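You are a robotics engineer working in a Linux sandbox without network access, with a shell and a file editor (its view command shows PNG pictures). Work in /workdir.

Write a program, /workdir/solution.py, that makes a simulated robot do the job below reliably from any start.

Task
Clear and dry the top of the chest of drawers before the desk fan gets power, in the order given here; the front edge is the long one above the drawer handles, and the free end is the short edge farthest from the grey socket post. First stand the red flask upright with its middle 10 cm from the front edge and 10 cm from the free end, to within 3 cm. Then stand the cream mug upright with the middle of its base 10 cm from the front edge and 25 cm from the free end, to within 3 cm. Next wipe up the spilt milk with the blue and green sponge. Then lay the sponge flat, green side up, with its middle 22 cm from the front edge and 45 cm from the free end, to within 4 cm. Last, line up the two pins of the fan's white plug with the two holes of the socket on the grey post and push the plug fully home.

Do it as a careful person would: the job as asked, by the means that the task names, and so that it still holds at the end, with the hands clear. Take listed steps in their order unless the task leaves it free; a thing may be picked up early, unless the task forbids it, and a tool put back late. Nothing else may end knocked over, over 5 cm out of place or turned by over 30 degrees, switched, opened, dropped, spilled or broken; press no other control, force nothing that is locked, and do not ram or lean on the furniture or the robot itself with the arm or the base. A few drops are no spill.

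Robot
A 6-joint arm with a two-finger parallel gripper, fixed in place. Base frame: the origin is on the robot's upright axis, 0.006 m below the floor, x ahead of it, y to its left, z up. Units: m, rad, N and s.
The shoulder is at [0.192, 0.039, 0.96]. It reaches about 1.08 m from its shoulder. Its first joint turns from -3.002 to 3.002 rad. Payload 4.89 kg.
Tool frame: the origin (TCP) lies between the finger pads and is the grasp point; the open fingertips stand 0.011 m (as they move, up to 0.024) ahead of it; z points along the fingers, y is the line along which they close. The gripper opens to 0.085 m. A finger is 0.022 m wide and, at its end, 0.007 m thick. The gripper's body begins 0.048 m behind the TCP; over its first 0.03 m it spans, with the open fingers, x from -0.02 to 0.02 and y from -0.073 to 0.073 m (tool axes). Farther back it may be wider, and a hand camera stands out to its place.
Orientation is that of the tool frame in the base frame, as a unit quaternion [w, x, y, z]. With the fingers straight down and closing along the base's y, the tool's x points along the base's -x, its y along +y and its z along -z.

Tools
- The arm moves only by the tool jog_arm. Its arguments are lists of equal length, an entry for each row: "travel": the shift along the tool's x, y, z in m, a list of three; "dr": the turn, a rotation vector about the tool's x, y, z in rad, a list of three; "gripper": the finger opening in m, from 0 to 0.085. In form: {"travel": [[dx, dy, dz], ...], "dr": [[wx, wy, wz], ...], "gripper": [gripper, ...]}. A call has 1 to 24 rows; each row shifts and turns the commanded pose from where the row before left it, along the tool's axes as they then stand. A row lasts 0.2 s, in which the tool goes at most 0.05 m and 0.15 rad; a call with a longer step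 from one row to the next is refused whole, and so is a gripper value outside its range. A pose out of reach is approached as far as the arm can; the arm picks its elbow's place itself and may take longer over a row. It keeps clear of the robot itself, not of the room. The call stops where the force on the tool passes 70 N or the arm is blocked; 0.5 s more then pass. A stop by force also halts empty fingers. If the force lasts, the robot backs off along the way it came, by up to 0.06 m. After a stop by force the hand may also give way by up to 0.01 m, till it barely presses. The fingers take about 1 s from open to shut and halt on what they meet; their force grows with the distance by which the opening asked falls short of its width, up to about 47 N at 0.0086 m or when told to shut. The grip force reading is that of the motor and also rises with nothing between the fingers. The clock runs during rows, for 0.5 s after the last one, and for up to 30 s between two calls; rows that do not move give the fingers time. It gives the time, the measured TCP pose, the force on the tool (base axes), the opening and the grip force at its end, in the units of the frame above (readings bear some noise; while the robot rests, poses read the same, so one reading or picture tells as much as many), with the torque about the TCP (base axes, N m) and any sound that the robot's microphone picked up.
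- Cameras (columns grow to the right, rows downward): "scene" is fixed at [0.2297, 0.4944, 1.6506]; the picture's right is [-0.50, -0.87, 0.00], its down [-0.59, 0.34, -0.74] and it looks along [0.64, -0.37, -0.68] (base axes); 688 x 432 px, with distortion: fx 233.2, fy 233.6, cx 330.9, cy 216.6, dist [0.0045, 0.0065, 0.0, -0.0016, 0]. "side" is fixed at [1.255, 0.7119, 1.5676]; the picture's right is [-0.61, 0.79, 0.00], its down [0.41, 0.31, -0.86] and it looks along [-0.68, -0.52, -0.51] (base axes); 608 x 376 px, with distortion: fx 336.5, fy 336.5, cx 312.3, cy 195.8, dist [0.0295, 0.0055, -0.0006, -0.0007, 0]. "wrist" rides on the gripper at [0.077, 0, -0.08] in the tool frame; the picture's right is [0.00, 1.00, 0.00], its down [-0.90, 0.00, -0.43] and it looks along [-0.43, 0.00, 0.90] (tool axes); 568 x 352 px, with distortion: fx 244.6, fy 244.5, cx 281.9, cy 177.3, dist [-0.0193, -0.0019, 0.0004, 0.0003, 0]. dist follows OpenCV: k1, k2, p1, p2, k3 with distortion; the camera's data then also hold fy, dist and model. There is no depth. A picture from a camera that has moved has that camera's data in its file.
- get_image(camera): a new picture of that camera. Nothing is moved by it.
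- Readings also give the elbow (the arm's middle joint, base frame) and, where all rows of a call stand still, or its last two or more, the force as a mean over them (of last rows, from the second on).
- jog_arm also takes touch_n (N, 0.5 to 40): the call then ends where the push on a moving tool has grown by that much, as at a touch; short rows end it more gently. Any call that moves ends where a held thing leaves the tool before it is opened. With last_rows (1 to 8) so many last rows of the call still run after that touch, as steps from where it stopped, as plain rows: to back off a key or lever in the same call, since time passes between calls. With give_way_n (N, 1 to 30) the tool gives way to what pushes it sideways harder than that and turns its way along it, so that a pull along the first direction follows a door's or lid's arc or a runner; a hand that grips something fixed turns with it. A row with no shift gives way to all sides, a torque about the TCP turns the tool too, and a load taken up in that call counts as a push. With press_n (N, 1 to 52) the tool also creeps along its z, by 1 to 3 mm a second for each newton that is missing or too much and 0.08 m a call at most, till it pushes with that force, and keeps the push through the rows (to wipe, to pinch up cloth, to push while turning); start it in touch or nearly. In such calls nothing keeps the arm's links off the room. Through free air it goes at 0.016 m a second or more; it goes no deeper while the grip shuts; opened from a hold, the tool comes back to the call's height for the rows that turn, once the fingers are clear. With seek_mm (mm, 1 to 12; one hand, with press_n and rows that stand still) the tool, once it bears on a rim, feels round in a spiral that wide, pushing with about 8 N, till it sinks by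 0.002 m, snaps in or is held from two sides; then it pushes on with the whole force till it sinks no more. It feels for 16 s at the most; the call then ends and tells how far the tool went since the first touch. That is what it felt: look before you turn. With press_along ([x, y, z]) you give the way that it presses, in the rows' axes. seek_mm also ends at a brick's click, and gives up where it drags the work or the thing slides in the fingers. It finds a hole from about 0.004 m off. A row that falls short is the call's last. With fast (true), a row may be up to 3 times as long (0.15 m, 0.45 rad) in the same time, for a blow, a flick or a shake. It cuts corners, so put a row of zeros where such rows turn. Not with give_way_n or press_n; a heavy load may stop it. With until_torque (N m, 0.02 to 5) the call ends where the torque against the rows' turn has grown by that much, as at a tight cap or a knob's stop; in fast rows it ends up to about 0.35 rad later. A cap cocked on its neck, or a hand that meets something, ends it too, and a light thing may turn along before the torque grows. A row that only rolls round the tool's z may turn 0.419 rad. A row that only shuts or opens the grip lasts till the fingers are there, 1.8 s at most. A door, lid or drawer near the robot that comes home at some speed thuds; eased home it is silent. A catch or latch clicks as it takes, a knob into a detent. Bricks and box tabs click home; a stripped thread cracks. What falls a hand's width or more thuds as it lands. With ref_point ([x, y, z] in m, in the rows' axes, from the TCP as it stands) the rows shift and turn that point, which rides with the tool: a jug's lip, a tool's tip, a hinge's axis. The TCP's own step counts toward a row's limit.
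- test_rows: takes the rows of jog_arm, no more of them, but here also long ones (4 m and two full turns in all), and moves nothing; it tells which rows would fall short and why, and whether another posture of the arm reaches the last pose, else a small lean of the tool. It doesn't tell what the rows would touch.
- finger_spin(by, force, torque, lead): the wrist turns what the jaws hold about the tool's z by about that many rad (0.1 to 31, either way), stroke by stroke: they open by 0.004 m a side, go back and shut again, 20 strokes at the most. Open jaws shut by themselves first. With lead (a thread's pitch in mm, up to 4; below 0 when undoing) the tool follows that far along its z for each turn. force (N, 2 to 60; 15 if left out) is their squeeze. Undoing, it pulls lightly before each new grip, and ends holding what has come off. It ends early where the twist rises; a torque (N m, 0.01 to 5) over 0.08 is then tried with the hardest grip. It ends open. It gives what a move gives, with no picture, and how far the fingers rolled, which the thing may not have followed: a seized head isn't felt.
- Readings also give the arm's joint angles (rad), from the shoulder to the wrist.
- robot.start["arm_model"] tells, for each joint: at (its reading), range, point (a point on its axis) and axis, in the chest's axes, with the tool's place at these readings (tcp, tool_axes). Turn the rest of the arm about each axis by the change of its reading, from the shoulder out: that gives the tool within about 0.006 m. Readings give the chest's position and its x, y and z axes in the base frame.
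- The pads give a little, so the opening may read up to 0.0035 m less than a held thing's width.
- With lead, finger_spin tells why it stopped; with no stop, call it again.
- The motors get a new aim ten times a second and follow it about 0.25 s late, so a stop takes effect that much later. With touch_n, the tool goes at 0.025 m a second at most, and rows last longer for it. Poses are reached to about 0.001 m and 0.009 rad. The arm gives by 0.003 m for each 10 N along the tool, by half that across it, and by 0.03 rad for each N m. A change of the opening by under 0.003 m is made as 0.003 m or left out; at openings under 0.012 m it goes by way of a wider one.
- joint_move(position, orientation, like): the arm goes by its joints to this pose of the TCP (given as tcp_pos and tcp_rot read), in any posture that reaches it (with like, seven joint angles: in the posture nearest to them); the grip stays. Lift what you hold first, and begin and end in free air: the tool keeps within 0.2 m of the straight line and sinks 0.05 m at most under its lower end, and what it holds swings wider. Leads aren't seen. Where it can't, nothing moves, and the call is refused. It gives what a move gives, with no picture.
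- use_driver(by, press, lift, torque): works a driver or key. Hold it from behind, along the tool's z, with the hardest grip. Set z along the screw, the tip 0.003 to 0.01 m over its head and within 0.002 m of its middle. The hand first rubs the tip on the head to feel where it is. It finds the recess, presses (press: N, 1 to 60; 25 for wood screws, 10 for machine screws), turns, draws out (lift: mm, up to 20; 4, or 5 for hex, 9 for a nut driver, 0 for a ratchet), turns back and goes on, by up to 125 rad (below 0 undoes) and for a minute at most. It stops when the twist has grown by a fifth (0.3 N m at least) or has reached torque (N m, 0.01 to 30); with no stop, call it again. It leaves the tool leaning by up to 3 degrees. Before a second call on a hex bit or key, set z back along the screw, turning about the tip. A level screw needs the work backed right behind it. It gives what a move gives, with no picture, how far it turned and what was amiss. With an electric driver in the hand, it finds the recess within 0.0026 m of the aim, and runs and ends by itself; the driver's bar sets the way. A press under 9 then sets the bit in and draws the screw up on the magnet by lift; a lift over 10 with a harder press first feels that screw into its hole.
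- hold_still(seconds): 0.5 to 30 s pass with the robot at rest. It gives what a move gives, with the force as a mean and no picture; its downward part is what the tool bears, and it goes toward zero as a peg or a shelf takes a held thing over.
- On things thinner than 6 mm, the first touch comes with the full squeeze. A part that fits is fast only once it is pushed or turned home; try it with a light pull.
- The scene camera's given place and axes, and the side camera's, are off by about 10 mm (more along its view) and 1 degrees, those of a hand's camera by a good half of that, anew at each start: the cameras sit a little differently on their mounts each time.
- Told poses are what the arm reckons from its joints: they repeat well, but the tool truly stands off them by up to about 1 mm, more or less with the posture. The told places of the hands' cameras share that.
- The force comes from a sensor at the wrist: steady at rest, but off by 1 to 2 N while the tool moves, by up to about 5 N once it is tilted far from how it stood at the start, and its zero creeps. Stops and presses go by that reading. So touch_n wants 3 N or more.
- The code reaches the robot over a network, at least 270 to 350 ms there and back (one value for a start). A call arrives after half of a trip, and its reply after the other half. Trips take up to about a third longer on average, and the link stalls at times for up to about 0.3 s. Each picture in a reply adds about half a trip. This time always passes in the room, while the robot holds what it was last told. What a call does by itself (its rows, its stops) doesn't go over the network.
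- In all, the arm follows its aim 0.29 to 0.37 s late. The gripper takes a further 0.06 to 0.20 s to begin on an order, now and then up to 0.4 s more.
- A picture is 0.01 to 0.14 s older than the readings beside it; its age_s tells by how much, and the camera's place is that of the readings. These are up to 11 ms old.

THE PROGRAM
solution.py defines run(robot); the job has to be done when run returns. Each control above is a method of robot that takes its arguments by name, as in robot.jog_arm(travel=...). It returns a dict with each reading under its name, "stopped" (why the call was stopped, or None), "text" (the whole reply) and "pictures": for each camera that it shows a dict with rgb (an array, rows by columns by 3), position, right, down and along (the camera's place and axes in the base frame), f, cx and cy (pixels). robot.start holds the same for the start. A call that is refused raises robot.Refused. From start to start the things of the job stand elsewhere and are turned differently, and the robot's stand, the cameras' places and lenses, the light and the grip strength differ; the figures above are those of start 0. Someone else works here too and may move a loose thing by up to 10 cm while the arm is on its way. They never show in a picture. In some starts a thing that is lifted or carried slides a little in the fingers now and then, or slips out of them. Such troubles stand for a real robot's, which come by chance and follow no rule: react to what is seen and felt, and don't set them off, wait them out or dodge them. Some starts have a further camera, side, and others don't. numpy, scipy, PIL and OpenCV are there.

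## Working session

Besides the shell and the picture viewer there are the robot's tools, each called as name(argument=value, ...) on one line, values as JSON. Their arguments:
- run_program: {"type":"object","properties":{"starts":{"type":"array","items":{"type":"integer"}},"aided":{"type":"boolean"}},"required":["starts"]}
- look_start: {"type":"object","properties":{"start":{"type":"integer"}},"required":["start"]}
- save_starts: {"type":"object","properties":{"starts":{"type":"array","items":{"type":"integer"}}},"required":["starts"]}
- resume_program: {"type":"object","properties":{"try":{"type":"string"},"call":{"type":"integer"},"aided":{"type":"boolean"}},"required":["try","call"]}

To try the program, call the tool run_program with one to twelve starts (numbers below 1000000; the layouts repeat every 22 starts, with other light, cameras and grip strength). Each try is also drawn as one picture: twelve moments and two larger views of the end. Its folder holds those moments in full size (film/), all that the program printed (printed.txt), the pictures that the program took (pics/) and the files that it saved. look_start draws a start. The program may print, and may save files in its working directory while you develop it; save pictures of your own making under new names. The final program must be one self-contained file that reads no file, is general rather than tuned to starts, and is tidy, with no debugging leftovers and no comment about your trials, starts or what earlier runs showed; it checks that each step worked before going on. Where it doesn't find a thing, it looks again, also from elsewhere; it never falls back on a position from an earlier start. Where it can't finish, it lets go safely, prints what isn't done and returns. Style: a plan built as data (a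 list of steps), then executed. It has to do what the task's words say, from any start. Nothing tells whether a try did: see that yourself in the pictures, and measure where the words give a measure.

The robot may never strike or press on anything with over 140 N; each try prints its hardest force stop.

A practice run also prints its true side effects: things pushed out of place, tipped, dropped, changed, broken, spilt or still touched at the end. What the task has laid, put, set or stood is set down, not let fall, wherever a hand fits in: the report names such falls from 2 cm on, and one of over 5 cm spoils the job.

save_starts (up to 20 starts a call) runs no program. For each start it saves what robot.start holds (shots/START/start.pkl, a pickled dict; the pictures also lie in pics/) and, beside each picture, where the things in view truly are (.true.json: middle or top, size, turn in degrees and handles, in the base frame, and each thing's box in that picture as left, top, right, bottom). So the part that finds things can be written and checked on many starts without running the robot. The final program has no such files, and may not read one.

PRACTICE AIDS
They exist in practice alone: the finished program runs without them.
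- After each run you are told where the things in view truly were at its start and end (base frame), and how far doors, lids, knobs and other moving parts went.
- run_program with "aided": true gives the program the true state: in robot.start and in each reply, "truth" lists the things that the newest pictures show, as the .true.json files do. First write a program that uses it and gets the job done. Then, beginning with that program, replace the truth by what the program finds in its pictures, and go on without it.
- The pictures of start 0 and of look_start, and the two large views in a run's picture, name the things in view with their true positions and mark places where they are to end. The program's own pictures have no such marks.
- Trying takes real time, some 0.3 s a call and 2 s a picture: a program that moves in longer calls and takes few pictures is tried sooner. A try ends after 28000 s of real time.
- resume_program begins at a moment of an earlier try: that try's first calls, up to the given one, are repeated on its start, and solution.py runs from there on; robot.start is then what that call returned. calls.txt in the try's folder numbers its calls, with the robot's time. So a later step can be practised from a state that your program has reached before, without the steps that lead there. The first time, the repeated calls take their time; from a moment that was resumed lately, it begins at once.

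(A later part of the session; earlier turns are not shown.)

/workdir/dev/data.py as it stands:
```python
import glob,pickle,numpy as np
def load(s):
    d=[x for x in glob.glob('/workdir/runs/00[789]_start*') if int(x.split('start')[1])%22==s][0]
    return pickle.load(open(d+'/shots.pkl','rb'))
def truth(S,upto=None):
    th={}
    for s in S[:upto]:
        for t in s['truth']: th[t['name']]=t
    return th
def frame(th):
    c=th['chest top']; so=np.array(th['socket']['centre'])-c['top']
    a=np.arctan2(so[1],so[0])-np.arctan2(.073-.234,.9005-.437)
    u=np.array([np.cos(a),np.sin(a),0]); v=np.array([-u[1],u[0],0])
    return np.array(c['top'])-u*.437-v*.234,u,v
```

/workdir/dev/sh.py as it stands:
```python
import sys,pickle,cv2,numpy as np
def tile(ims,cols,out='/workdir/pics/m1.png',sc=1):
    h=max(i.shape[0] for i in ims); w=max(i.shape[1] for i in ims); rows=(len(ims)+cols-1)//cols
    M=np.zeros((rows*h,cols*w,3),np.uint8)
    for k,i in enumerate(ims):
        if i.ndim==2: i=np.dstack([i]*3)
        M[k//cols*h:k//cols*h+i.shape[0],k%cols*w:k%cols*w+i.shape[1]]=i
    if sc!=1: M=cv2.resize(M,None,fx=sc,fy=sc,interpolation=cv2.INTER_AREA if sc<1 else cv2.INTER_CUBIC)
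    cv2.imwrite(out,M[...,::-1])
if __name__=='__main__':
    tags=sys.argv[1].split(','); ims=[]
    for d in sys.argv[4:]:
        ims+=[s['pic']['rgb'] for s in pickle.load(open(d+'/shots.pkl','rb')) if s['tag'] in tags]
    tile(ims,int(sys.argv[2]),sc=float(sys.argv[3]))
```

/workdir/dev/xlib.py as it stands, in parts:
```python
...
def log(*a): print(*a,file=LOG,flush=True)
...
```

View /workdir/pics/m1.png

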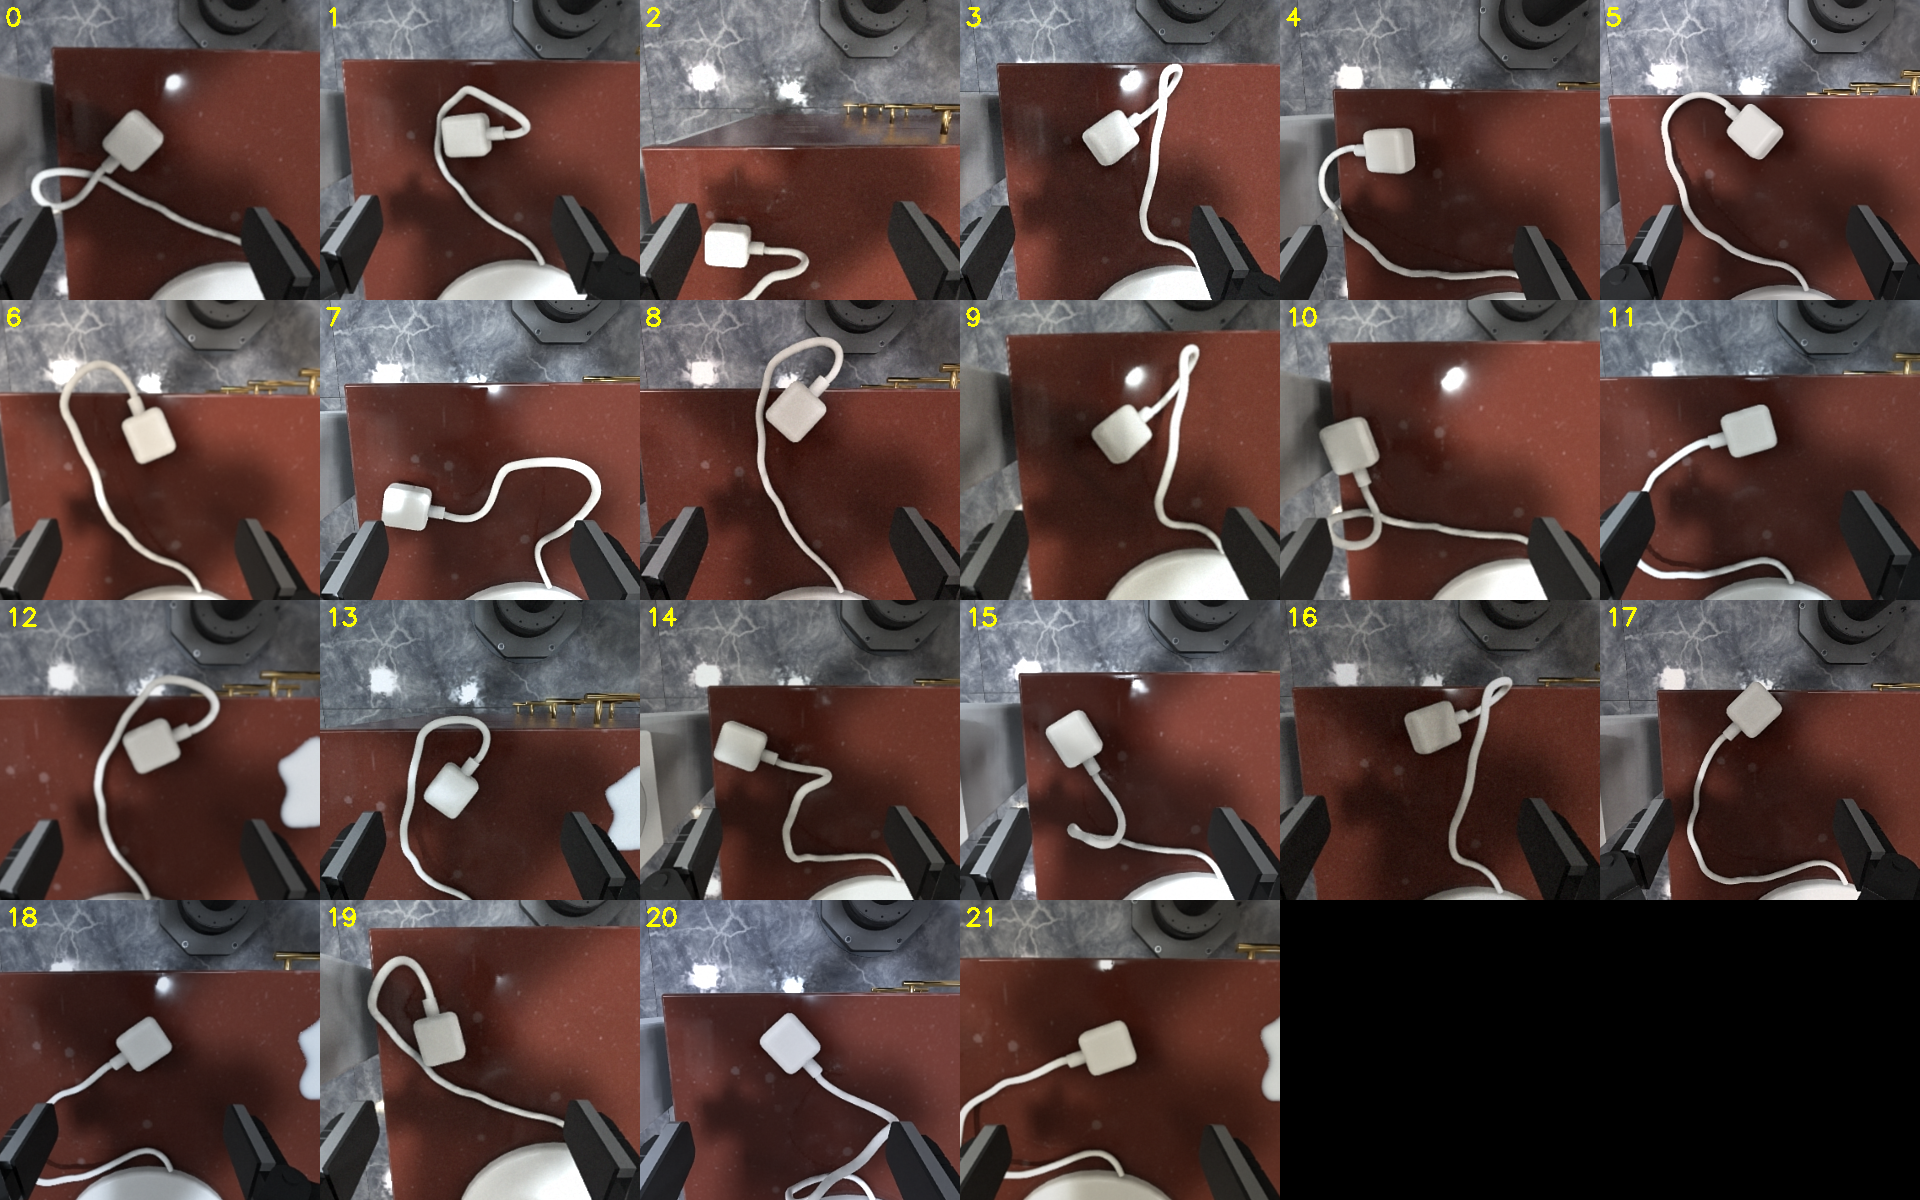

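```bash
cd /workdir; f(){ sed -e 's/ M \[[^]]*\]//' -e 's/; the commanded.*//' | cut -c1-250; }; sed -n 4,13p runs/009_start19/log.txt | f; echo; grep -A4 -m1 -B1 LIFT runs/008_start2/log.txt | f; echo;  grep -A3 -m1 -B2 LIFT runs/009_start15/log.txt | f; echo;  grep -A3 -m1 LIFT runs/009_start21/log.txt | f; cd dev; python3 - <<'E'
from data import *
for s in load(19)[:9]: print(s['tag'],[(t['centre'],t['tilt']) for t in s['truth'] if t['name']=='vacuum flask'])
E
```

```text
go 10.5 [0.5253 0.1889 1.2113] err [  -0.5009    0.2747 -111.1527] F [0.1, -0.6, 0.0] g 0.0851 0.2 q [0.09, -0.01, 0.0, 1.4, 1.39, 1.51, 1.43] []
go 15.9 [0.5298 0.1566 1.1509] err [   0.0132    0.1798 -111.5527] F [-0.3, 0.3, 0.8] g 0.0851 0.2 q [0.08, -0.01, 0.0, 1.56, 1.52, 1.62, -1.2] []
go 19.6 [ 0.4504 -0.1274  1.2691] err [  -0.913    -0.3871 -111.7111] F [1.1, 0.0, 0.2] g 0.0851 0.1 q [-0.7, -0.29, 0.0, 1.53, 1.38, 1.48, -0.58] []
go 22.8 [ 0.444  -0.4673  1.2139] err [  -0.5389   -1.0886 -112.4356] F [0.2, 0.4, -0.1] g 0.0851 0.1 q [-1.1, 0.25, 0.0, 1.1, 1.36, 1.58, -1.94] []
go 28.0 [ 0.4318 -0.4298  1.161 ] err [  -0.571    -0.1117 -112.2929] F [0.1, -0.4, 1.0] g 0.0851 0.1 q [-1.08, 0.11, 0.0, 1.42, 1.6, 1.61, 0.52] []
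go 31.7 [ 0.4702 -0.1399  1.1749] err [  -0.5872   -0.4209 -112.1   ] F [-0.2, -0.8, 0.1] g 0.0851 0.1 q [-0.64, -0.18, 0.0, 1.65, 1.46, 1.57, -0.52] []
go 34.0 [0.5134 0.0757 1.1759] err [  -1.6    0.7 -111.1] F [-0.1, -0.1, -0.4] g 0.0851 0.0 q [-0.13, -0.12, 0.0, 1.59, 1.47, 1.57, -0.0] ['heard: thud']
go 35.2 [0.5138 0.075  1.1739] err [  -1.2    0.  -111.1] F [0.2, 0.0, 0.5] g 0.0851 0.0 q [-0.13, -0.12, 0.0, 1.6, 1.48, 1.57, -0.01] []
MOVED vacuum flask [0.037 0.126 0.   ]
go 37.6 [0.5506 0.202  1.1137] err [  -1.4    1.  -111.3] F [0.3, 0.0, 0.5] g 0.0851 0.1 q [0.14, 0.06, 0.0, 1.58, 1.63, 1.57, 0.26] []

go 45.3 [0.5837 0.0567 1.1869] err [ 0.7 -0.3 -1.1] F [0.2, 0.4, -8.5] g 0.0734 45.5 q [-0.15, 0.04, 0.0, 1.41, 1.46, 1.57, -0.26] []
LIFT vacuum flask [0.2, 0.4, -8.5] 45.5 0.03299999999999992
go 49.8 [0.5309 0.3357 1.1919] err [ 0.3537 -0.7154  3.9   ] F [0.2, -3.5, 2.5] g 0.0742 44.9 q [0.39, 0.18, 0.0, 1.25, 1.43, 1.59, 0.29] []
go 51.2 [0.5308 0.3365 1.1917] err [ 0.2537  0.0846 53.7   ] F [0.1, -1.0, -5.0] g 0.0742 44.7 q [0.39, 0.18, 0.0, 1.25, 1.43, 1.58, 0.28] ["stopped in row 1: the force on the tool changed by as much as was asked
SET vacuum flask 0.03869999999999993
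grip 52.8 [0.5312 0.3364 1.1918] err [ 0.4 -0.1  0.1] F [-0.5, -0.9, -0.8] g 0.0853 0.3 q [0.39, 0.18, 0.0, 1.25, 1.43, 1.57, 0.28] ['mean force: [-0.05, -0.77, -1.58]']

grip 40.4 [0.516  0.111  1.1398] err [0.  0.1 0.2] F [-0.1, 0.3, 0.7] g 0.0756 51.9 q [-0.05, -0.1, 0.0, 1.67, 1.57, 1.57, 0.02] ['mean force: [-0.02, 0.3, 0.64]']
go 43.0 [0.5165 0.1116 1.1756] err [-0.5  0.6  1.6] F [0.5, 1.2, 2.7] g 0.0724 51.2 q [-0.05, -0.1, 0.0, 1.58, 1.48, 1.57, 0.02] []
LIFT vacuum flask [0.5, 1.2, 2.7] 51.2 0.0
go 46.2 [0.5341 0.2764 1.1755] err [ 0.2486 -1.6147  1.5   ] F [-0.1, -2.4, 4.9] g 0.0724 50.9 q [0.28, 0.1, 0.0, 1.38, 1.48, 1.58, 0.36] []
go 47.4 [0.5339 0.2773 1.1758] err [ 0.0486 -0.7147 51.8   ] F [0.6, -1.1, 0.7] g 0.0724 51.5 q [0.29, 0.1, 0.0, 1.38, 1.48, 1.58, 0.36] ["stopped in row 1: the force on the tool changed by as much as was asked
SET vacuum flask 0.036799999999999916

LIFT vacuum flask [0.0, 0.4, -8.1] 48.9 0.03399999999999992
go 46.1 [0.4379 0.3378 1.1871] err [-0.081  -0.5045  2.1   ] F [1.2, -2.3, 4.1] g 0.0729 49.0 q [0.47, 0.0, 0.0, 1.46, 1.46, 1.58, 0.35] []
go 47.4 [0.4381 0.3381 1.1871] err [ 0.119  -0.2045 52.1   ] F [0.8, -1.7, 0.6] g 0.0729 49.7 q [0.47, 0.0, 0.0, 1.46, 1.46, 1.58, 0.35] ["stopped in row 1: the force on the tool changed by as much as was asked
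SET vacuum flask 0.037099999999999994
first [([0.516, 0.079, 1.053], 0)]
survey [([0.516, 0.079, 1.053], 0)]
survey [([0.516, 0.079, 1.053], 0)]
survey [([0.516, 0.079, 1.053], 0)]
survey [([0.515, 0.075, 1.053], 0)]
survey [([0.515, 0.075, 1.053], 0)]
survey [([0.515, 0.075, 1.053], 0)]
vacuum flask [([0.552, 0.201, 0.964], 90)]
vacuum flask [([0.552, 0.201, 0.964], 90)]
```

```bash
cd /workdir; mkdir -p src
cat > src/00_head.py <<'E'
"""Clear and dry the top of a chest of drawers, then plug in the desk fan."""
import itertools
from dataclasses import dataclass

import cv2
import numpy as np
from scipy import ndimage
from scipy.optimize import least_squares
from scipy.spatial import cKDTree
from scipy.spatial.transform import Rotation

UP = np.array([0.0, 0.0, 1.0])
OPEN = 0.085

# Sizes of the things, in metres.
TOP_LENGTH, TOP_DEPTH = 0.874, 0.474
FLASK_RADIUS, FLASK_BODY, FLASK_HEIGHT = 0.038, 0.198, 0.264
MUG_RADIUS, MUG_HEIGHT, MUG_REACH = 0.039, 0.095, 0.078
SPONGE = np.array([0.09, 0.06, 0.031])


class Setback(Exception):
    """A step did not work out this time."""


# ---------------------------------------------------------------- geometry

def unit(v):
    return v / np.maximum(np.linalg.norm(v, axis=-1, keepdims=True), 1e-12)


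def turn(rotvec):
    return Rotation.from_rotvec(rotvec).as_matrix()


def turn_between(a, b):
    """Rotation vector, in the axes of a, that leads from orientation a to b."""
    return Rotation.from_matrix(a.T @ b).as_rotvec()


def level(angle):
    """Horizontal unit vector(s) at this angle from the base's x."""
    return np.stack([np.cos(angle), np.sin(angle), np.zeros_like(angle)], axis=-1)


def heading(v):
    return np.arctan2(v[1], v[0])


def wrap(angle, period=2 * np.pi):
    return (angle + period / 2) % period - period / 2


def hand_down(yaw, lean=0.0):
    """Tool pointing down, its camera facing along yaw; lean swings the fingers that way."""
    return turn(UP * yaw) @ np.diag([-1.0, 1.0, -1.0]) @ turn([0.0, -lean, 0.0])


def lattice(*axes):
    return np.stack(np.meshgrid(*axes, indexing="ij"), axis=-1)


def disc(radius):
    return cv2.getStructuringElement(cv2.MORPH_ELLIPSE, (2 * radius + 1, 2 * radius + 1))


E
cd dev; cat > col.py <<'E'
from data import *
import cv2
np.set_printoptions(precision=2,suppress=True,linewidth=200)
def proj(c,P):
    R=np.array([c['right'],c['down'],c['along']]); q=(P-c['position'])@R.T
    K=np.array([[c['f'],0,c['cx']],[0,c['fy'],c['cy']],[0,0,1]])
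    return cv2.projectPoints(q.reshape(-1,3),np.zeros(3),np.zeros(3),K,np.array(c['dist']))[0].reshape(P.shape[:-1]+(2,))
out={}
for s in range(22):
    if s==19: continue
    S=load(s); th=truth(S,7); o,u,v=frame(th); Z=np.array([0,0,1.])
    P=lambda x,y,z:o+x*u+y*v+z*Z
    c=S[4]['pic']; im=cv2.GaussianBlur(c['rgb'].astype(np.float32),(0,0),1)
    C=lambda n:np.array(th[n]['centre'])
    pts=dict(top=P(.05,.2,0),top2=P(.4,.02,0),top3=P(.84,.22,0),front=P(.25,0,-.15),maroon=P(.5,.62,-.1),floor=P(.2,-.2,-.9),flask=C('vacuum flask')-Z*.04,mug=C('mug')+u*.025-Z*.01,mugin=C('mug')+v*.03+Z*.047,sponge=C('sponge')+Z*.015,plug=C('desk fan plug')+Z*.015,milk=P(.515,.07,0),stain=P(.425,.095,0))
    for k,p in pts.items():
        x,y=proj(c,p).round().astype(int); r,g,b=im[np.clip(y,0,351),np.clip(x,0,567)]+4
        out.setdefault(k,[]).append([np.log(r/g),np.log(b/g),r,g])
    R=S[4]['pose'][1]
    if s<4: print(c['f'],c['cx'],c['cy'],c['dist'],c['rgb'].shape,R.T@(c['position']-S[4]['pose'][0])*1000,R.T@c['along']*100,R.T@c['right']*100)
for k,a in out.items(): print(k.ljust(7),*np.percentile(a,[0,15,50,85,100],axis=0).T)
E
python3 col.py; python3 sh.py 'vacuum flask,mug,sponge' 4 0.8 ../runs/008_start6
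```

```text
244.6 281.9 177.3 [-0.02 -0.    0.    0.    0.  ] (352, 568, 3) [ 76.9   -0.53 -80.15] [-42.86  -0.1   90.36] [ -0.  100.    0.1]
244.6 281.9 177.3 [-0.02 -0.    0.    0.    0.  ] (352, 568, 3) [ 77.15  -1.22 -79.97] [-42.91   0.03  90.33] [ -0.01 100.    -0.03]
244.6 281.9 177.3 [-0.02 -0.    0.    0.    0.  ] (352, 568, 3) [ 76.68  -0.4  -79.72] [-43.06  -0.04  90.26] [  0.05 100.     0.07]
244.6 281.9 177.3 [-0.02 -0.    0.    0.    0.  ] (352, 568, 3) [ 76.9   -0.72 -79.8 ] [-43.04  -0.04  90.27] [  0.09 100.     0.07]
top     [-0.01  0.53  0.6   0.71  1.28] [-0.25 -0.21 -0.15 -0.04  0.04] [ 83.12  91.77 106.5  125.71 173.6 ] [ 40.78  48.17  56.38  73.88 105.68]
top2    [0.54 0.56 0.61 0.65 0.91] [-0.25 -0.22 -0.16 -0.14 -0.08] [ 86.92  98.51 114.07 130.52 144.12] [43.92 53.23 61.72 67.12 81.17]
top3    [0.13 0.58 0.63 0.65 0.7 ] [-0.25 -0.23 -0.18 -0.15  0.01] [ 86.62  97.24 111.98 119.   139.65] [ 46.3   51.92  60.13  66.86 123.11]
front   [0.08 0.1  0.16 0.34 0.58] [-0.17 -0.14 -0.    0.04  0.1 ] [54.82 60.42 72.35 82.6  86.45] [40.53 44.69 56.16 73.32 74.13]
maroon  [-0.05  0.32  0.37  0.4   0.41] [0.03 0.05 0.08 0.11 0.17] [ 32.14  78.4   89.85  95.92 102.21] [33.83 54.12 61.22 69.4  72.77]
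floor   [-0.06 -0.05  0.    0.02  0.06] [-0.03 -0.    0.03  0.05  0.12] [ 55.26  64.58  72.37  78.68 103.66] [ 54.18  64.69  72.21  80.6  102.56]
flask   [0.48 1.16 1.31 1.42 1.51] [-0.19 -0.12 -0.06 -0.04  0.03] [ 83.36 112.26 130.11 165.34 177.67] [19.55 27.57 37.5  47.97 52.41]
mug     [-0.02 -0.01  0.03  0.06  0.54] [-0.26 -0.19 -0.12 -0.06 -0.02] [102.08 120.58 145.1  230.79 253.78] [ 59.76 109.68 138.48 226.61 251.15]
mugin   [-0.01  0.    0.04  0.06  0.09] [-0.25 -0.22 -0.18 -0.13 -0.11] [147.1  151.03 181.66 209.2  224.53] [141.09 147.86 175.61 198.58 223.79]
sponge  [-0.55 -0.54 -0.5  -0.45 -0.06] [-0.4  -0.38 -0.33 -0.3   0.05] [63.24 75.06 82.36 90.09 97.12] [ 96.55 109.74 134.84 147.77 155.89]
plug    [-0.04 -0.01  0.    0.01  0.44] [-0.08 -0.01  0.    0.01  0.04] [107.25 224.91 257.22 258.9  258.98] [ 69.35 224.55 256.76 258.67 258.85]
milk    [-0.06 -0.02 -0.01 -0.    0.02] [-0.02 -0.01  0.    0.02  0.05] [189.29 210.09 244.38 256.09 258.97] [190.95 222.55 249.27 258.3  258.98]
stain   [0.19 0.22 0.28 0.32 0.46] [-0.38 -0.36 -0.32 -0.29 -0.24] [120.25 131.58 159.9  175.26 193.27] [ 83.72  89.2  124.15 141.34 152.19]
```

View /workdir/pics/m1.png

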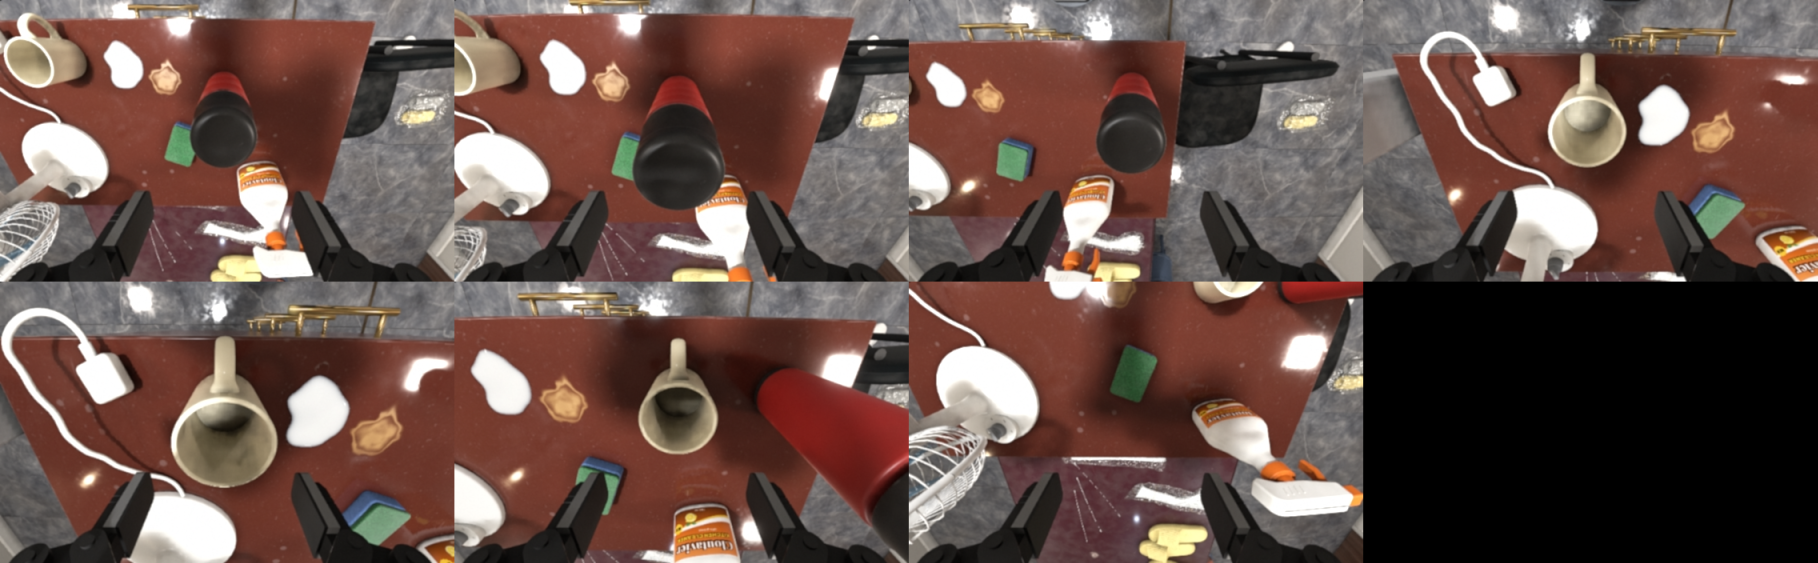

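```bash
cd /workdir; cat > src/10_picture.py <<'E'
# ---------------------------------------------------------------- pictures

class Lens:
    """What is learnt about a camera: how it sits on its mount and its colour cast."""

    def __init__(self, rgb):
        self.offset = np.zeros(6)
        colours = cv2.blur(rgb.astype(np.float32), (5, 5)).reshape(-1, 3)
        low, high = colours.min(axis=1), colours.max(axis=1)
        pale = colours[(high < 1.25 * low) & (low > 130) & (high < 245)]
        self.gains = np.median(pale[:, 1:2] / pale, axis=0) if len(pale) > 200 else np.ones(3, np.float32)


class Picture:
    """One camera picture with its projection and its colour classes."""

    def __init__(self, data, lens):
        self.lens = lens
        self.rgb = data["rgb"].astype(np.float32) * lens.gains
        self.told_place = np.array(data["position"], float)
        self.told_axes = Rotation.from_matrix(np.array([data["right"], data["down"], data["along"]]).T).as_matrix()
        self.focal = np.array([data["f"], data.get("fy", data["f"])])
        self.middle = np.array([data["cx"], data["cy"]])
        self.dist = np.array(data.get("dist", np.zeros(5)), float)
        self.r, self.g, self.b = cv2.split(cv2.GaussianBlur(self.rgb, (0, 0), 0.8) + 4)

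    @property
    def place(self):
        return self.told_place + self.told_axes @ self.lens.offset[:3]

    @property
    def axes(self):
        return self.told_axes @ cv2.Rodrigues(self.lens.offset[3:])[0]

    def project(self, points):
        """Pixels of points in the base frame; what is behind the camera falls far outside."""
        q = (points - self.place) @ self.axes
        depth = np.maximum(q[..., 2], 0.4 * np.hypot(q[..., 0], q[..., 1]) + 1e-6)
        x, y = q[..., 0] / depth, q[..., 1] / depth
        k1, k2, p1, p2, k3 = self.dist
        r2 = x * x + y * y
        gain = 1 + r2 * (k1 + r2 * (k2 + r2 * k3))
        bent = np.stack([x * gain + 2 * p1 * x * y + p2 * (r2 + 2 * x * x),
                         y * gain + 2 * p2 * x * y + p1 * (r2 + 2 * y * y)], axis=-1)
        return bent * self.focal + self.middle

    def rays(self, pixels):
        bent = ((np.asarray(pixels, float) - self.middle) / self.focal).reshape(-1, 1, 2)
        flat = cv2.undistortPoints(bent, np.eye(3), self.dist).reshape(-1, 2)
        return unit(np.column_stack([flat, np.ones(len(flat))]) @ self.axes.T)

    def on_plane(self, pixels, point, normal=UP):
        rays = self.rays(pixels)
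        return self.place + rays * (((point - self.place) @ normal) / (rays @ normal))[:, None]

    def shows(self, pixels, border=3):
        """Which pixels lie in the picture and clear of the open fingers."""
        size = np.array(self.rgb.shape[1::-1])
        inside = np.all((pixels >= border) & (pixels <= size - 1 - border), axis=-1)
        x, y = np.moveaxis((pixels - self.middle) / self.focal, -1, 0)
        finger = (y > 0.10) & (np.abs(x) > 0.26) & (np.abs(x) < 0.45 + 1.6 * y)
        return inside & ~finger & (y < 0.62)

    def top_colour(self):
        red, warm = self.r - self.g, self.g - self.b
        return (self.r > 1.35 * self.g) & (warm > 0.0) & (warm < 0.5 * red) & ~self.flask_colour()

    def flask_colour(self):
        return (self.r > 2.75 * self.g) & (np.abs(self.g - self.b) < 0.11 * (self.r - self.g))

    def mug_colour(self):
        return (self.b < 0.92 * self.g) & (self.r > 0.95 * self.g) & (self.r < 1.2 * self.g) & (self.g > 40)

    def green(self):
        return (self.g > 1.25 * self.r) & (self.g > 1.12 * self.b) & (self.g > 20)

    def blue(self):
        return (self.b > 1.5 * self.r) & (self.b > 1.15 * self.g) & (self.b > 20)


def sample(image, pixels):
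    """Values of an image at an array of pixel positions; zero outside."""
    flat = np.clip(pixels.reshape(-1, 2), -9, 9999).astype(np.float32)
    padded = np.resize(flat, (len(flat) // 1024 + 1, 1024, 2))
    values = cv2.remap(image.astype(np.float32, copy=False), padded, None, cv2.INTER_LINEAR)
    return values.reshape(-1, *image.shape[2:])[:len(flat)].reshape(pixels.shape[:-1] + image.shape[2:])


def nearest_edges(image, pixels, normals, reach):
    """Offsets along the normals to the clearest edge, and its strength.

    A one-channel image has to fall along the normal; a colour image may change in any way.
    """
    steps = np.arange(-reach - 1.5, reach + 1.6, 0.5)
    line = pixels[:, None] + steps[:, None] * normals[:, None]
    aside = (normals @ [[0, 1], [-1, 0]])[:, None]
    profile = sum(sample(image, line + k * aside) for k in (-1, 0, 1)) / 3
    slope = 2 * ndimage.gaussian_filter1d(profile, 1.4, axis=1, order=1, mode="nearest")
    slope = np.linalg.norm(slope, axis=2) if image.ndim == 3 else -slope
    before, here, after = slope[:, :-2], slope[:, 1:-1], slope[:, 2:]
    peaks = np.where((here >= before) & (here > after), np.maximum(here, 0), 0)
    best = np.argmax(peaks * np.exp(-(steps[1:-1] / (reach + 1)) ** 2), axis=1)
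    at = np.arange(len(best)), best
    shift = 0.25 * (after[at] - before[at]) / np.maximum(2 * here[at] - before[at] - after[at], 1e-6)
    return steps[best + 1] + np.clip(shift, -0.5, 0.5), peaks[at]


def votes(pictures, masks, points):
    """For each point: in how many pictures it falls on the mask, and in how many it shows."""
    hits, seen = 0, 0
    for picture, mask in zip(pictures, masks):
        pixels = picture.project(points)
        shown = picture.shows(pixels)
        hits, seen = hits + sample(mask, pixels) * shown, seen + shown.astype(int)
    return hits, seen


def biggest_part(mask):
    labels, count = ndimage.label(mask)
    if not count:
        return np.zeros(mask.shape, bool)
    return labels == 1 + np.argmax(np.bincount(labels.ravel())[1:])


E
cat > src/20_top.py <<'E'
# ---------------------------------------------------------------- the top of the chest

@dataclass
class Top:
    """The chest's top. Its own axes: along from the free end, back from the front edge, up."""
    middle: np.ndarray
    yaw: float
    post_side: int = 1

    @property
    def back(self):
        return level(self.yaw)

    @property
    def along(self):
        return level(self.yaw - self.post_side * np.pi / 2)

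    @property
    def axes(self):
        return np.array([self.along, self.back, UP])

    @property
    def height(self):
        return self.middle[2]

    def world(self, local):
        return self.middle + (np.asarray(local) - [TOP_LENGTH / 2, TOP_DEPTH / 2, 0]) @ self.axes

    def local(self, world):
        return (world - self.middle) @ self.axes.T + [TOP_LENGTH / 2, TOP_DEPTH / 2, 0]

    def over(self, point, height=0.0):
        return np.array([point[0], point[1], self.height + height])


def guess_top(pictures):
    """Rough place of the top: the height and pose at which its colour best fills a rectangle of its size."""
    cell, best = 0.015, (0.0, None)
    masks = [p.top_colour() for p in pictures]
    patch = lattice(*[np.arange(-40, 41) * cell] * 2)
    for height in np.arange(0.80, 1.05, 0.03):
        points = lattice(np.arange(-0.5, 1.7, cell), np.arange(-1.3, 1.3, cell), [height])[:, :, 0]
        hits, seen = votes(pictures, masks, points)
        share = np.where(seen > 0, hits / np.maximum(seen, 1) - 0.35, 0).astype(np.float32)
        for yaw in np.radians(np.arange(-90, 90, 3)):
            beyond = np.maximum(np.abs(patch @ level(yaw)[:2]) - TOP_DEPTH / 2,
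                                np.abs(patch @ level(yaw + np.pi / 2)[:2]) - TOP_LENGTH / 2)
            stencil = np.select([beyond < -0.05, beyond < 0, beyond < 0.05], [0.25, 1, -1], 0)
            match = cv2.filter2D(share, -1, (stencil / np.abs(stencil).sum()).astype(np.float32))
            if match.max() > best[0]:
                middle = points[np.unravel_index(np.argmax(match), match.shape)]
                best = match.max(), Top(middle, yaw if level(yaw) @ middle > 0 else wrap(yaw + np.pi))
    return best[1] if best[0] > 0.2 else None


def fit_top(pictures, top, calibrate):
    """Fit the top's edges in the pictures; with calibrate, the camera's mount as well."""
    lens = pictures[0].lens
    long_way, short_way = np.arange(0.01, TOP_LENGTH - 0.005, 0.006), np.arange(0.01, TOP_DEPTH - 0.005, 0.006)
    sides = [(lattice(long_way, [0], [0]), [0, -1, 0]), (lattice(long_way, [TOP_DEPTH], [0]), [0, 1, 0]),
             (lattice([0], short_way, [0]), [-1, 0, 0]), (lattice([TOP_LENGTH], short_way, [0]), [1, 0, 0])]
    rim = np.vstack([points.reshape(-1, 3) for points, _ in sides])
    outward = np.vstack([np.tile(out, (points.size // 3, 1)) for points, out in sides]) * 0.002
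    leeway = np.repeat([0.005, 0.01], 3) * (1 if calibrate else 1e-3)

    def apply(x):
        lens.offset = x[4:].copy()
        return Top(x[:3].copy(), x[3], top.post_side)

    def misfit(x):
        points = apply(x).world(rim)
        gaps = [np.sum((p.project(points[kept]) - found) * normals, axis=1) for p, kept, found, normals in edges]
        return np.concatenate(gaps + [np.tile(x[4:] / leeway / 3, 9)])

    state = np.r_[top.middle, top.yaw, lens.offset]
    for reach in (16, 9, 4, 2):
        edges = []
        for p in pictures:
            pixels = p.project(top.world(rim))
            normals = unit(p.project(top.world(rim + np.cross(outward, UP))) - pixels) @ [[0, 1], [-1, 0]]
            normals *= np.sign(np.sum(normals * (p.project(top.world(rim + outward)) - pixels), axis=1))[:, None]
            offsets, strength = nearest_edges(p.rgb[..., 0] - p.rgb[..., 2], pixels, normals, reach)
            found = pixels + offsets[:, None] * normals
            kept = p.shows(found) & (strength > 4) & (sample(p.top_colour(), found - 4 * normals) > 0.5)
            edges.append((p, kept, found[kept], normals[kept]))
        fit = least_squares(misfit, state, loss="cauchy", f_scale=max(0.4, reach / 5), x_scale=0.01)
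        state = fit.x
        top = apply(state)
    return top if np.sum(np.abs(fit.fun[:-54]) < 1.5) > 40 * len(pictures) else None


E
cat > dev/build.sh <<'E'
#!/bin/sh
cat /workdir/src/*.py > /workdir/dev/main.py
E
chmod +x dev/build.sh; dev/build.sh; cd dev; cat > t_top.py <<'E'
from data import *; import main as M, time, pickle
np.set_printoptions(precision=1,suppress=True,linewidth=200)
res={}
for s in range(22):
    S=load(s); th=truth(S,7); o,u,v=frame(th)
    lens=M.Lens(S[0]['pic']['rgb']); t=time.time()
    first=[M.Picture(S[0]['pic'],lens)]
    g=M.guess_top(first)
    if g is None: print(s,'no guess'); continue
    e=lambda t:np.r_[(t.middle-th['chest top']['top'])@np.array([u,v,M.UP]).T*1000,np.degrees(t.yaw-M.heading(v))]
    t1=M.fit_top(first,g,False); out=[]
    for tag in('survey','survey2'):
        lens.offset=np.zeros(6)
        pics=first+[M.Picture(x['pic'],lens) for x in S if x['tag']==tag]
        t2=M.fit_top(pics,t1,True); out.append(lens.offset*1000)
    res[s]=(t2,lens)
    print(s,e(g).round(),e(t2),out[1],out[1]-out[0],lens.gains[::2]*100)
print(time.time()-t)
pickle.dump(res,open('cal.pkl','wb'))
E
python3 t_top.py
```

```text
0 [11. -9. -6.  0.] [ 2.5 -0.9 -3.8  0.1] [  4.3  -1.7  11.4  -2.9  -0.1 -11.2] [ 1.4  4.   0.8  4.6 -2.7 -1.6] [99.6 99.8]
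1 [ 2. -9.  6. -1.] [ 3.7 -2.  -1.6  0.1] [ 4.6  3.4 -2.  -1.8 -1.4 -4.6] [ 0.4  5.6 -3.   5.7 -0.5 -0.4] [101.   99.8]
2 [10. -7. -5. -0.] [-2.  -4.   5.5  0.2] [ -0.2  -0.8   5.  -13.7   4.5   6.8] [-2.7 -1.2 -6.1 -4.   4.3  5. ] [ 98.6 100.1]
3 [ 5.  1. -5.  0.] [ 1.1 -1.4 -1.2  0.1] [ 7.6 -3.9  3.3 -8.2 -0.9 -4.8] [-1.4 -4.3  2.8 -2.   2.4  0.9] [100.5  99.5]
4 [ 4.  2. -1.  0.] [ 0.5 -1.3 -0.7  0.3] [  8.9 -10.3  10.6   2.9  -7.   -8.5] [ 0.1 -0.  -0.7  0.  -0.1  0. ] [ 99.1 101. ]
5 [-6. -3. -3.  0.] [ 2.6 -2.1 -2.   0.2] [-4.3 -4.5 -5.1  0.8 -0.5 -5.6] [ 0.2  0.4 -0.4  0.2 -0.5  0.1] [100.1  94.9]
6 [ -0. -10.   5.   0.] [ 3.1 -1.2 -3.5  0.1] [  5.2 -10.6   3.4 -15.   -1.6  -6.4] [ 0.1  1.2 -2.   0.9  0.   0.4] [ 97.7 101.3]
7 [-10.   6.  27.   1.] [ 0.9 -1.4  0.4  0.2] [  0.4  -8.4   7.1   4.2 -10.7   1.9] [-0.7 -0.  -1.4 -0.8  1.3  1.4] [103.5  95.3]
8 [ 1. -4. -7.  1.] [ 3.5 -1.2 -4.8  0. ] [ 0.2 -3.1 10.7 -7.4  1.  -6.6] [ 0.1 -1.1  2.5  0.1 -0.2 -0.3] [ 95.8 100.8]
9 [ 0. -7.  3. -0.] [ 3.4 -1.4  1.3  0.1] [-0.4  0.2 11.6 -5.9 -9.9  9.2] [-0.5 -0.1 -0.1  0.4  0.8  0.6] [ 99.8 102.1]
10 [19. -7. -7. -1.] [ 4.3 -2.7 -3.1  0.1] [ 1.4 -2.6 14.4  6.5  6.9  2.3] [ 0.1  0.2  0.1 -0.2  0.4 -0.6] [ 99.6 101.9]
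11 [ -0. -18.  10.  -0.] [ 4.2 -1.2 -2.9  0.2] [ 3.9  6.9 10.6 -9.4  0.7  0.9] [-1.3  1.2 -0.3  2.6  3.6  0.8] [103.1  98.5]
12 [-11.   1.   8.   1.] [ 3.3  0.3 -2.   0.2] [ 3.6 -6.5  6.   2.4 -6.1 -4.4] [ 1.7  5.3 -0.4  4.6 -4.  -0.9] [100.7  99. ]
13 [-5.  2.  9.  1.] [-0.1 -2.  -1.3  0.1] [ 2.6 -5.8  3.5  5.1 -3.2 -5.4] [-0.3  0.  -1.2 -0.6  0.5  1. ] [104.1  98.3]
14 [-2. -1.  8.  0.] [ 3.7 -0.8 -2.3  0.1] [-3.8 -4.4 -5.7 -3.2  7.8  7. ] [-0.8  1.3 -1.1  1.6  1.6  1.1] [100.2 101.7]
15 [-12. -12.   9.   1.] [ 2.1 -1.9 -1.2  0.3] [  0.4  -2.6   5.3 -10.1  -4.9  -5.5] [-0.5 -2.7  4.8  0.1  0.7 -0.2] [101.5  98.6]
16 [ 2. -8.  8.  1.] [ 3.2 -1.7 -0.7  0.2] [  7.    4.6   9.7  -2.3  -2.9 -16.2] [-0.7  0.6 -0.6  1.1  1.   1. ] [ 99.5 100.9]
17 [-19.  11.  -4.   2.] [ 1.3 -2.  -3.4  0.2] [  4.5  -2.4  -8.8   6.7 -21.3  -1.1] [ 1.5  0.4  0.6  0.3 -2.  -0.9] [ 98.2 100.8]
18 [13. -8. -9. -1.] [ 2.7 -0.4  2.5  0.2] [  9.5  -0.3  -5.9  -2.9  -2.7 -11.7] [-0.5  0.8 -1.3  0.4  0.6  0.8] [103.7  95.9]
19 [ -78.   -9. -127.    1.] [-51.7 -22.4 -70.7   1. ] [  47.1  -91.4  -54.1 -152.5  -80.2  -47.2] [  40.7  -88.6  -14.3 -173.5  -64.4  -26.1] [102.   96.3]
20 [15. -1.  7.  0.] [ 2.8 -0.5  4.4  0.1] [ 4.2 -3.6 10.2 -6.8 -0.4 -4.7] [ 0.  -0.6  1.4 -0.2 -0.1 -0.3] [102.4  94.2]
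21 [-0. -9. 28. -1.] [ 1.6 -1.5 -3.5  0.1] [  7.1 -11.2  14.4  -8.2 -12.    0. ] [ 0.9  1.8  0.2  1.4 -1.9 -0.7] [ 97.8 104.3]
1.5896289348602295
```

```bash
cd /workdir/dev; python3 - <<'E'
from data import *; import main as M, cv2; from sh import tile
cal=pickle.load(open('cal.pkl','rb')); ims=[]
for s in (4,5,9):
    S=load(s); top,lens=cal[s]; x=[x for x in S if x['tag']=='milk'][0]; p=M.Picture(x['pic'],lens); t,R=x['pose']
    for sg,x0 in((-1,110),(1,350)):
        im=cv2.resize((255*(x['pic']['rgb'][195:325,x0:x0+110]/255)**.6).astype(np.uint8),None,fx=4,fy=4,interpolation=cv2.INTER_CUBIC)
        w=x['width']/2
        for a in M.lattice([-.011,.011],sg*np.array([w,w+.007]),[.011,-.0265]).reshape(-1,3):
            q=((p.project(t+R@a)-[x0,195]+.5)*4).astype(int); cv2.circle(im,tuple(map(int,q)),2,(0,255,0),-1)
        ims.append(im)
S=load(4); top,lens=cal[4]
for x,c in((S[2],[0,0,0]),([x for x in S if x['tag']=='plug'][1],[.874,0,0])):
    p=M.Picture(x['pic'],lens); q=p.project(top.world(c)); x0,y0=(q-[55,65]).astype(int); y0=max(y0,0)
    im=cv2.resize(x['pic']['rgb'][y0:y0+130,x0:x0+110],None,fx=4,fy=4,interpolation=cv2.INTER_CUBIC); cv2.circle(im,tuple(map(int,(q-[x0,y0]+.5)*4)),2,(0,255,0),-1); ims.append(im)
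tile(ims,4)
E
```

```text
(no output)
```

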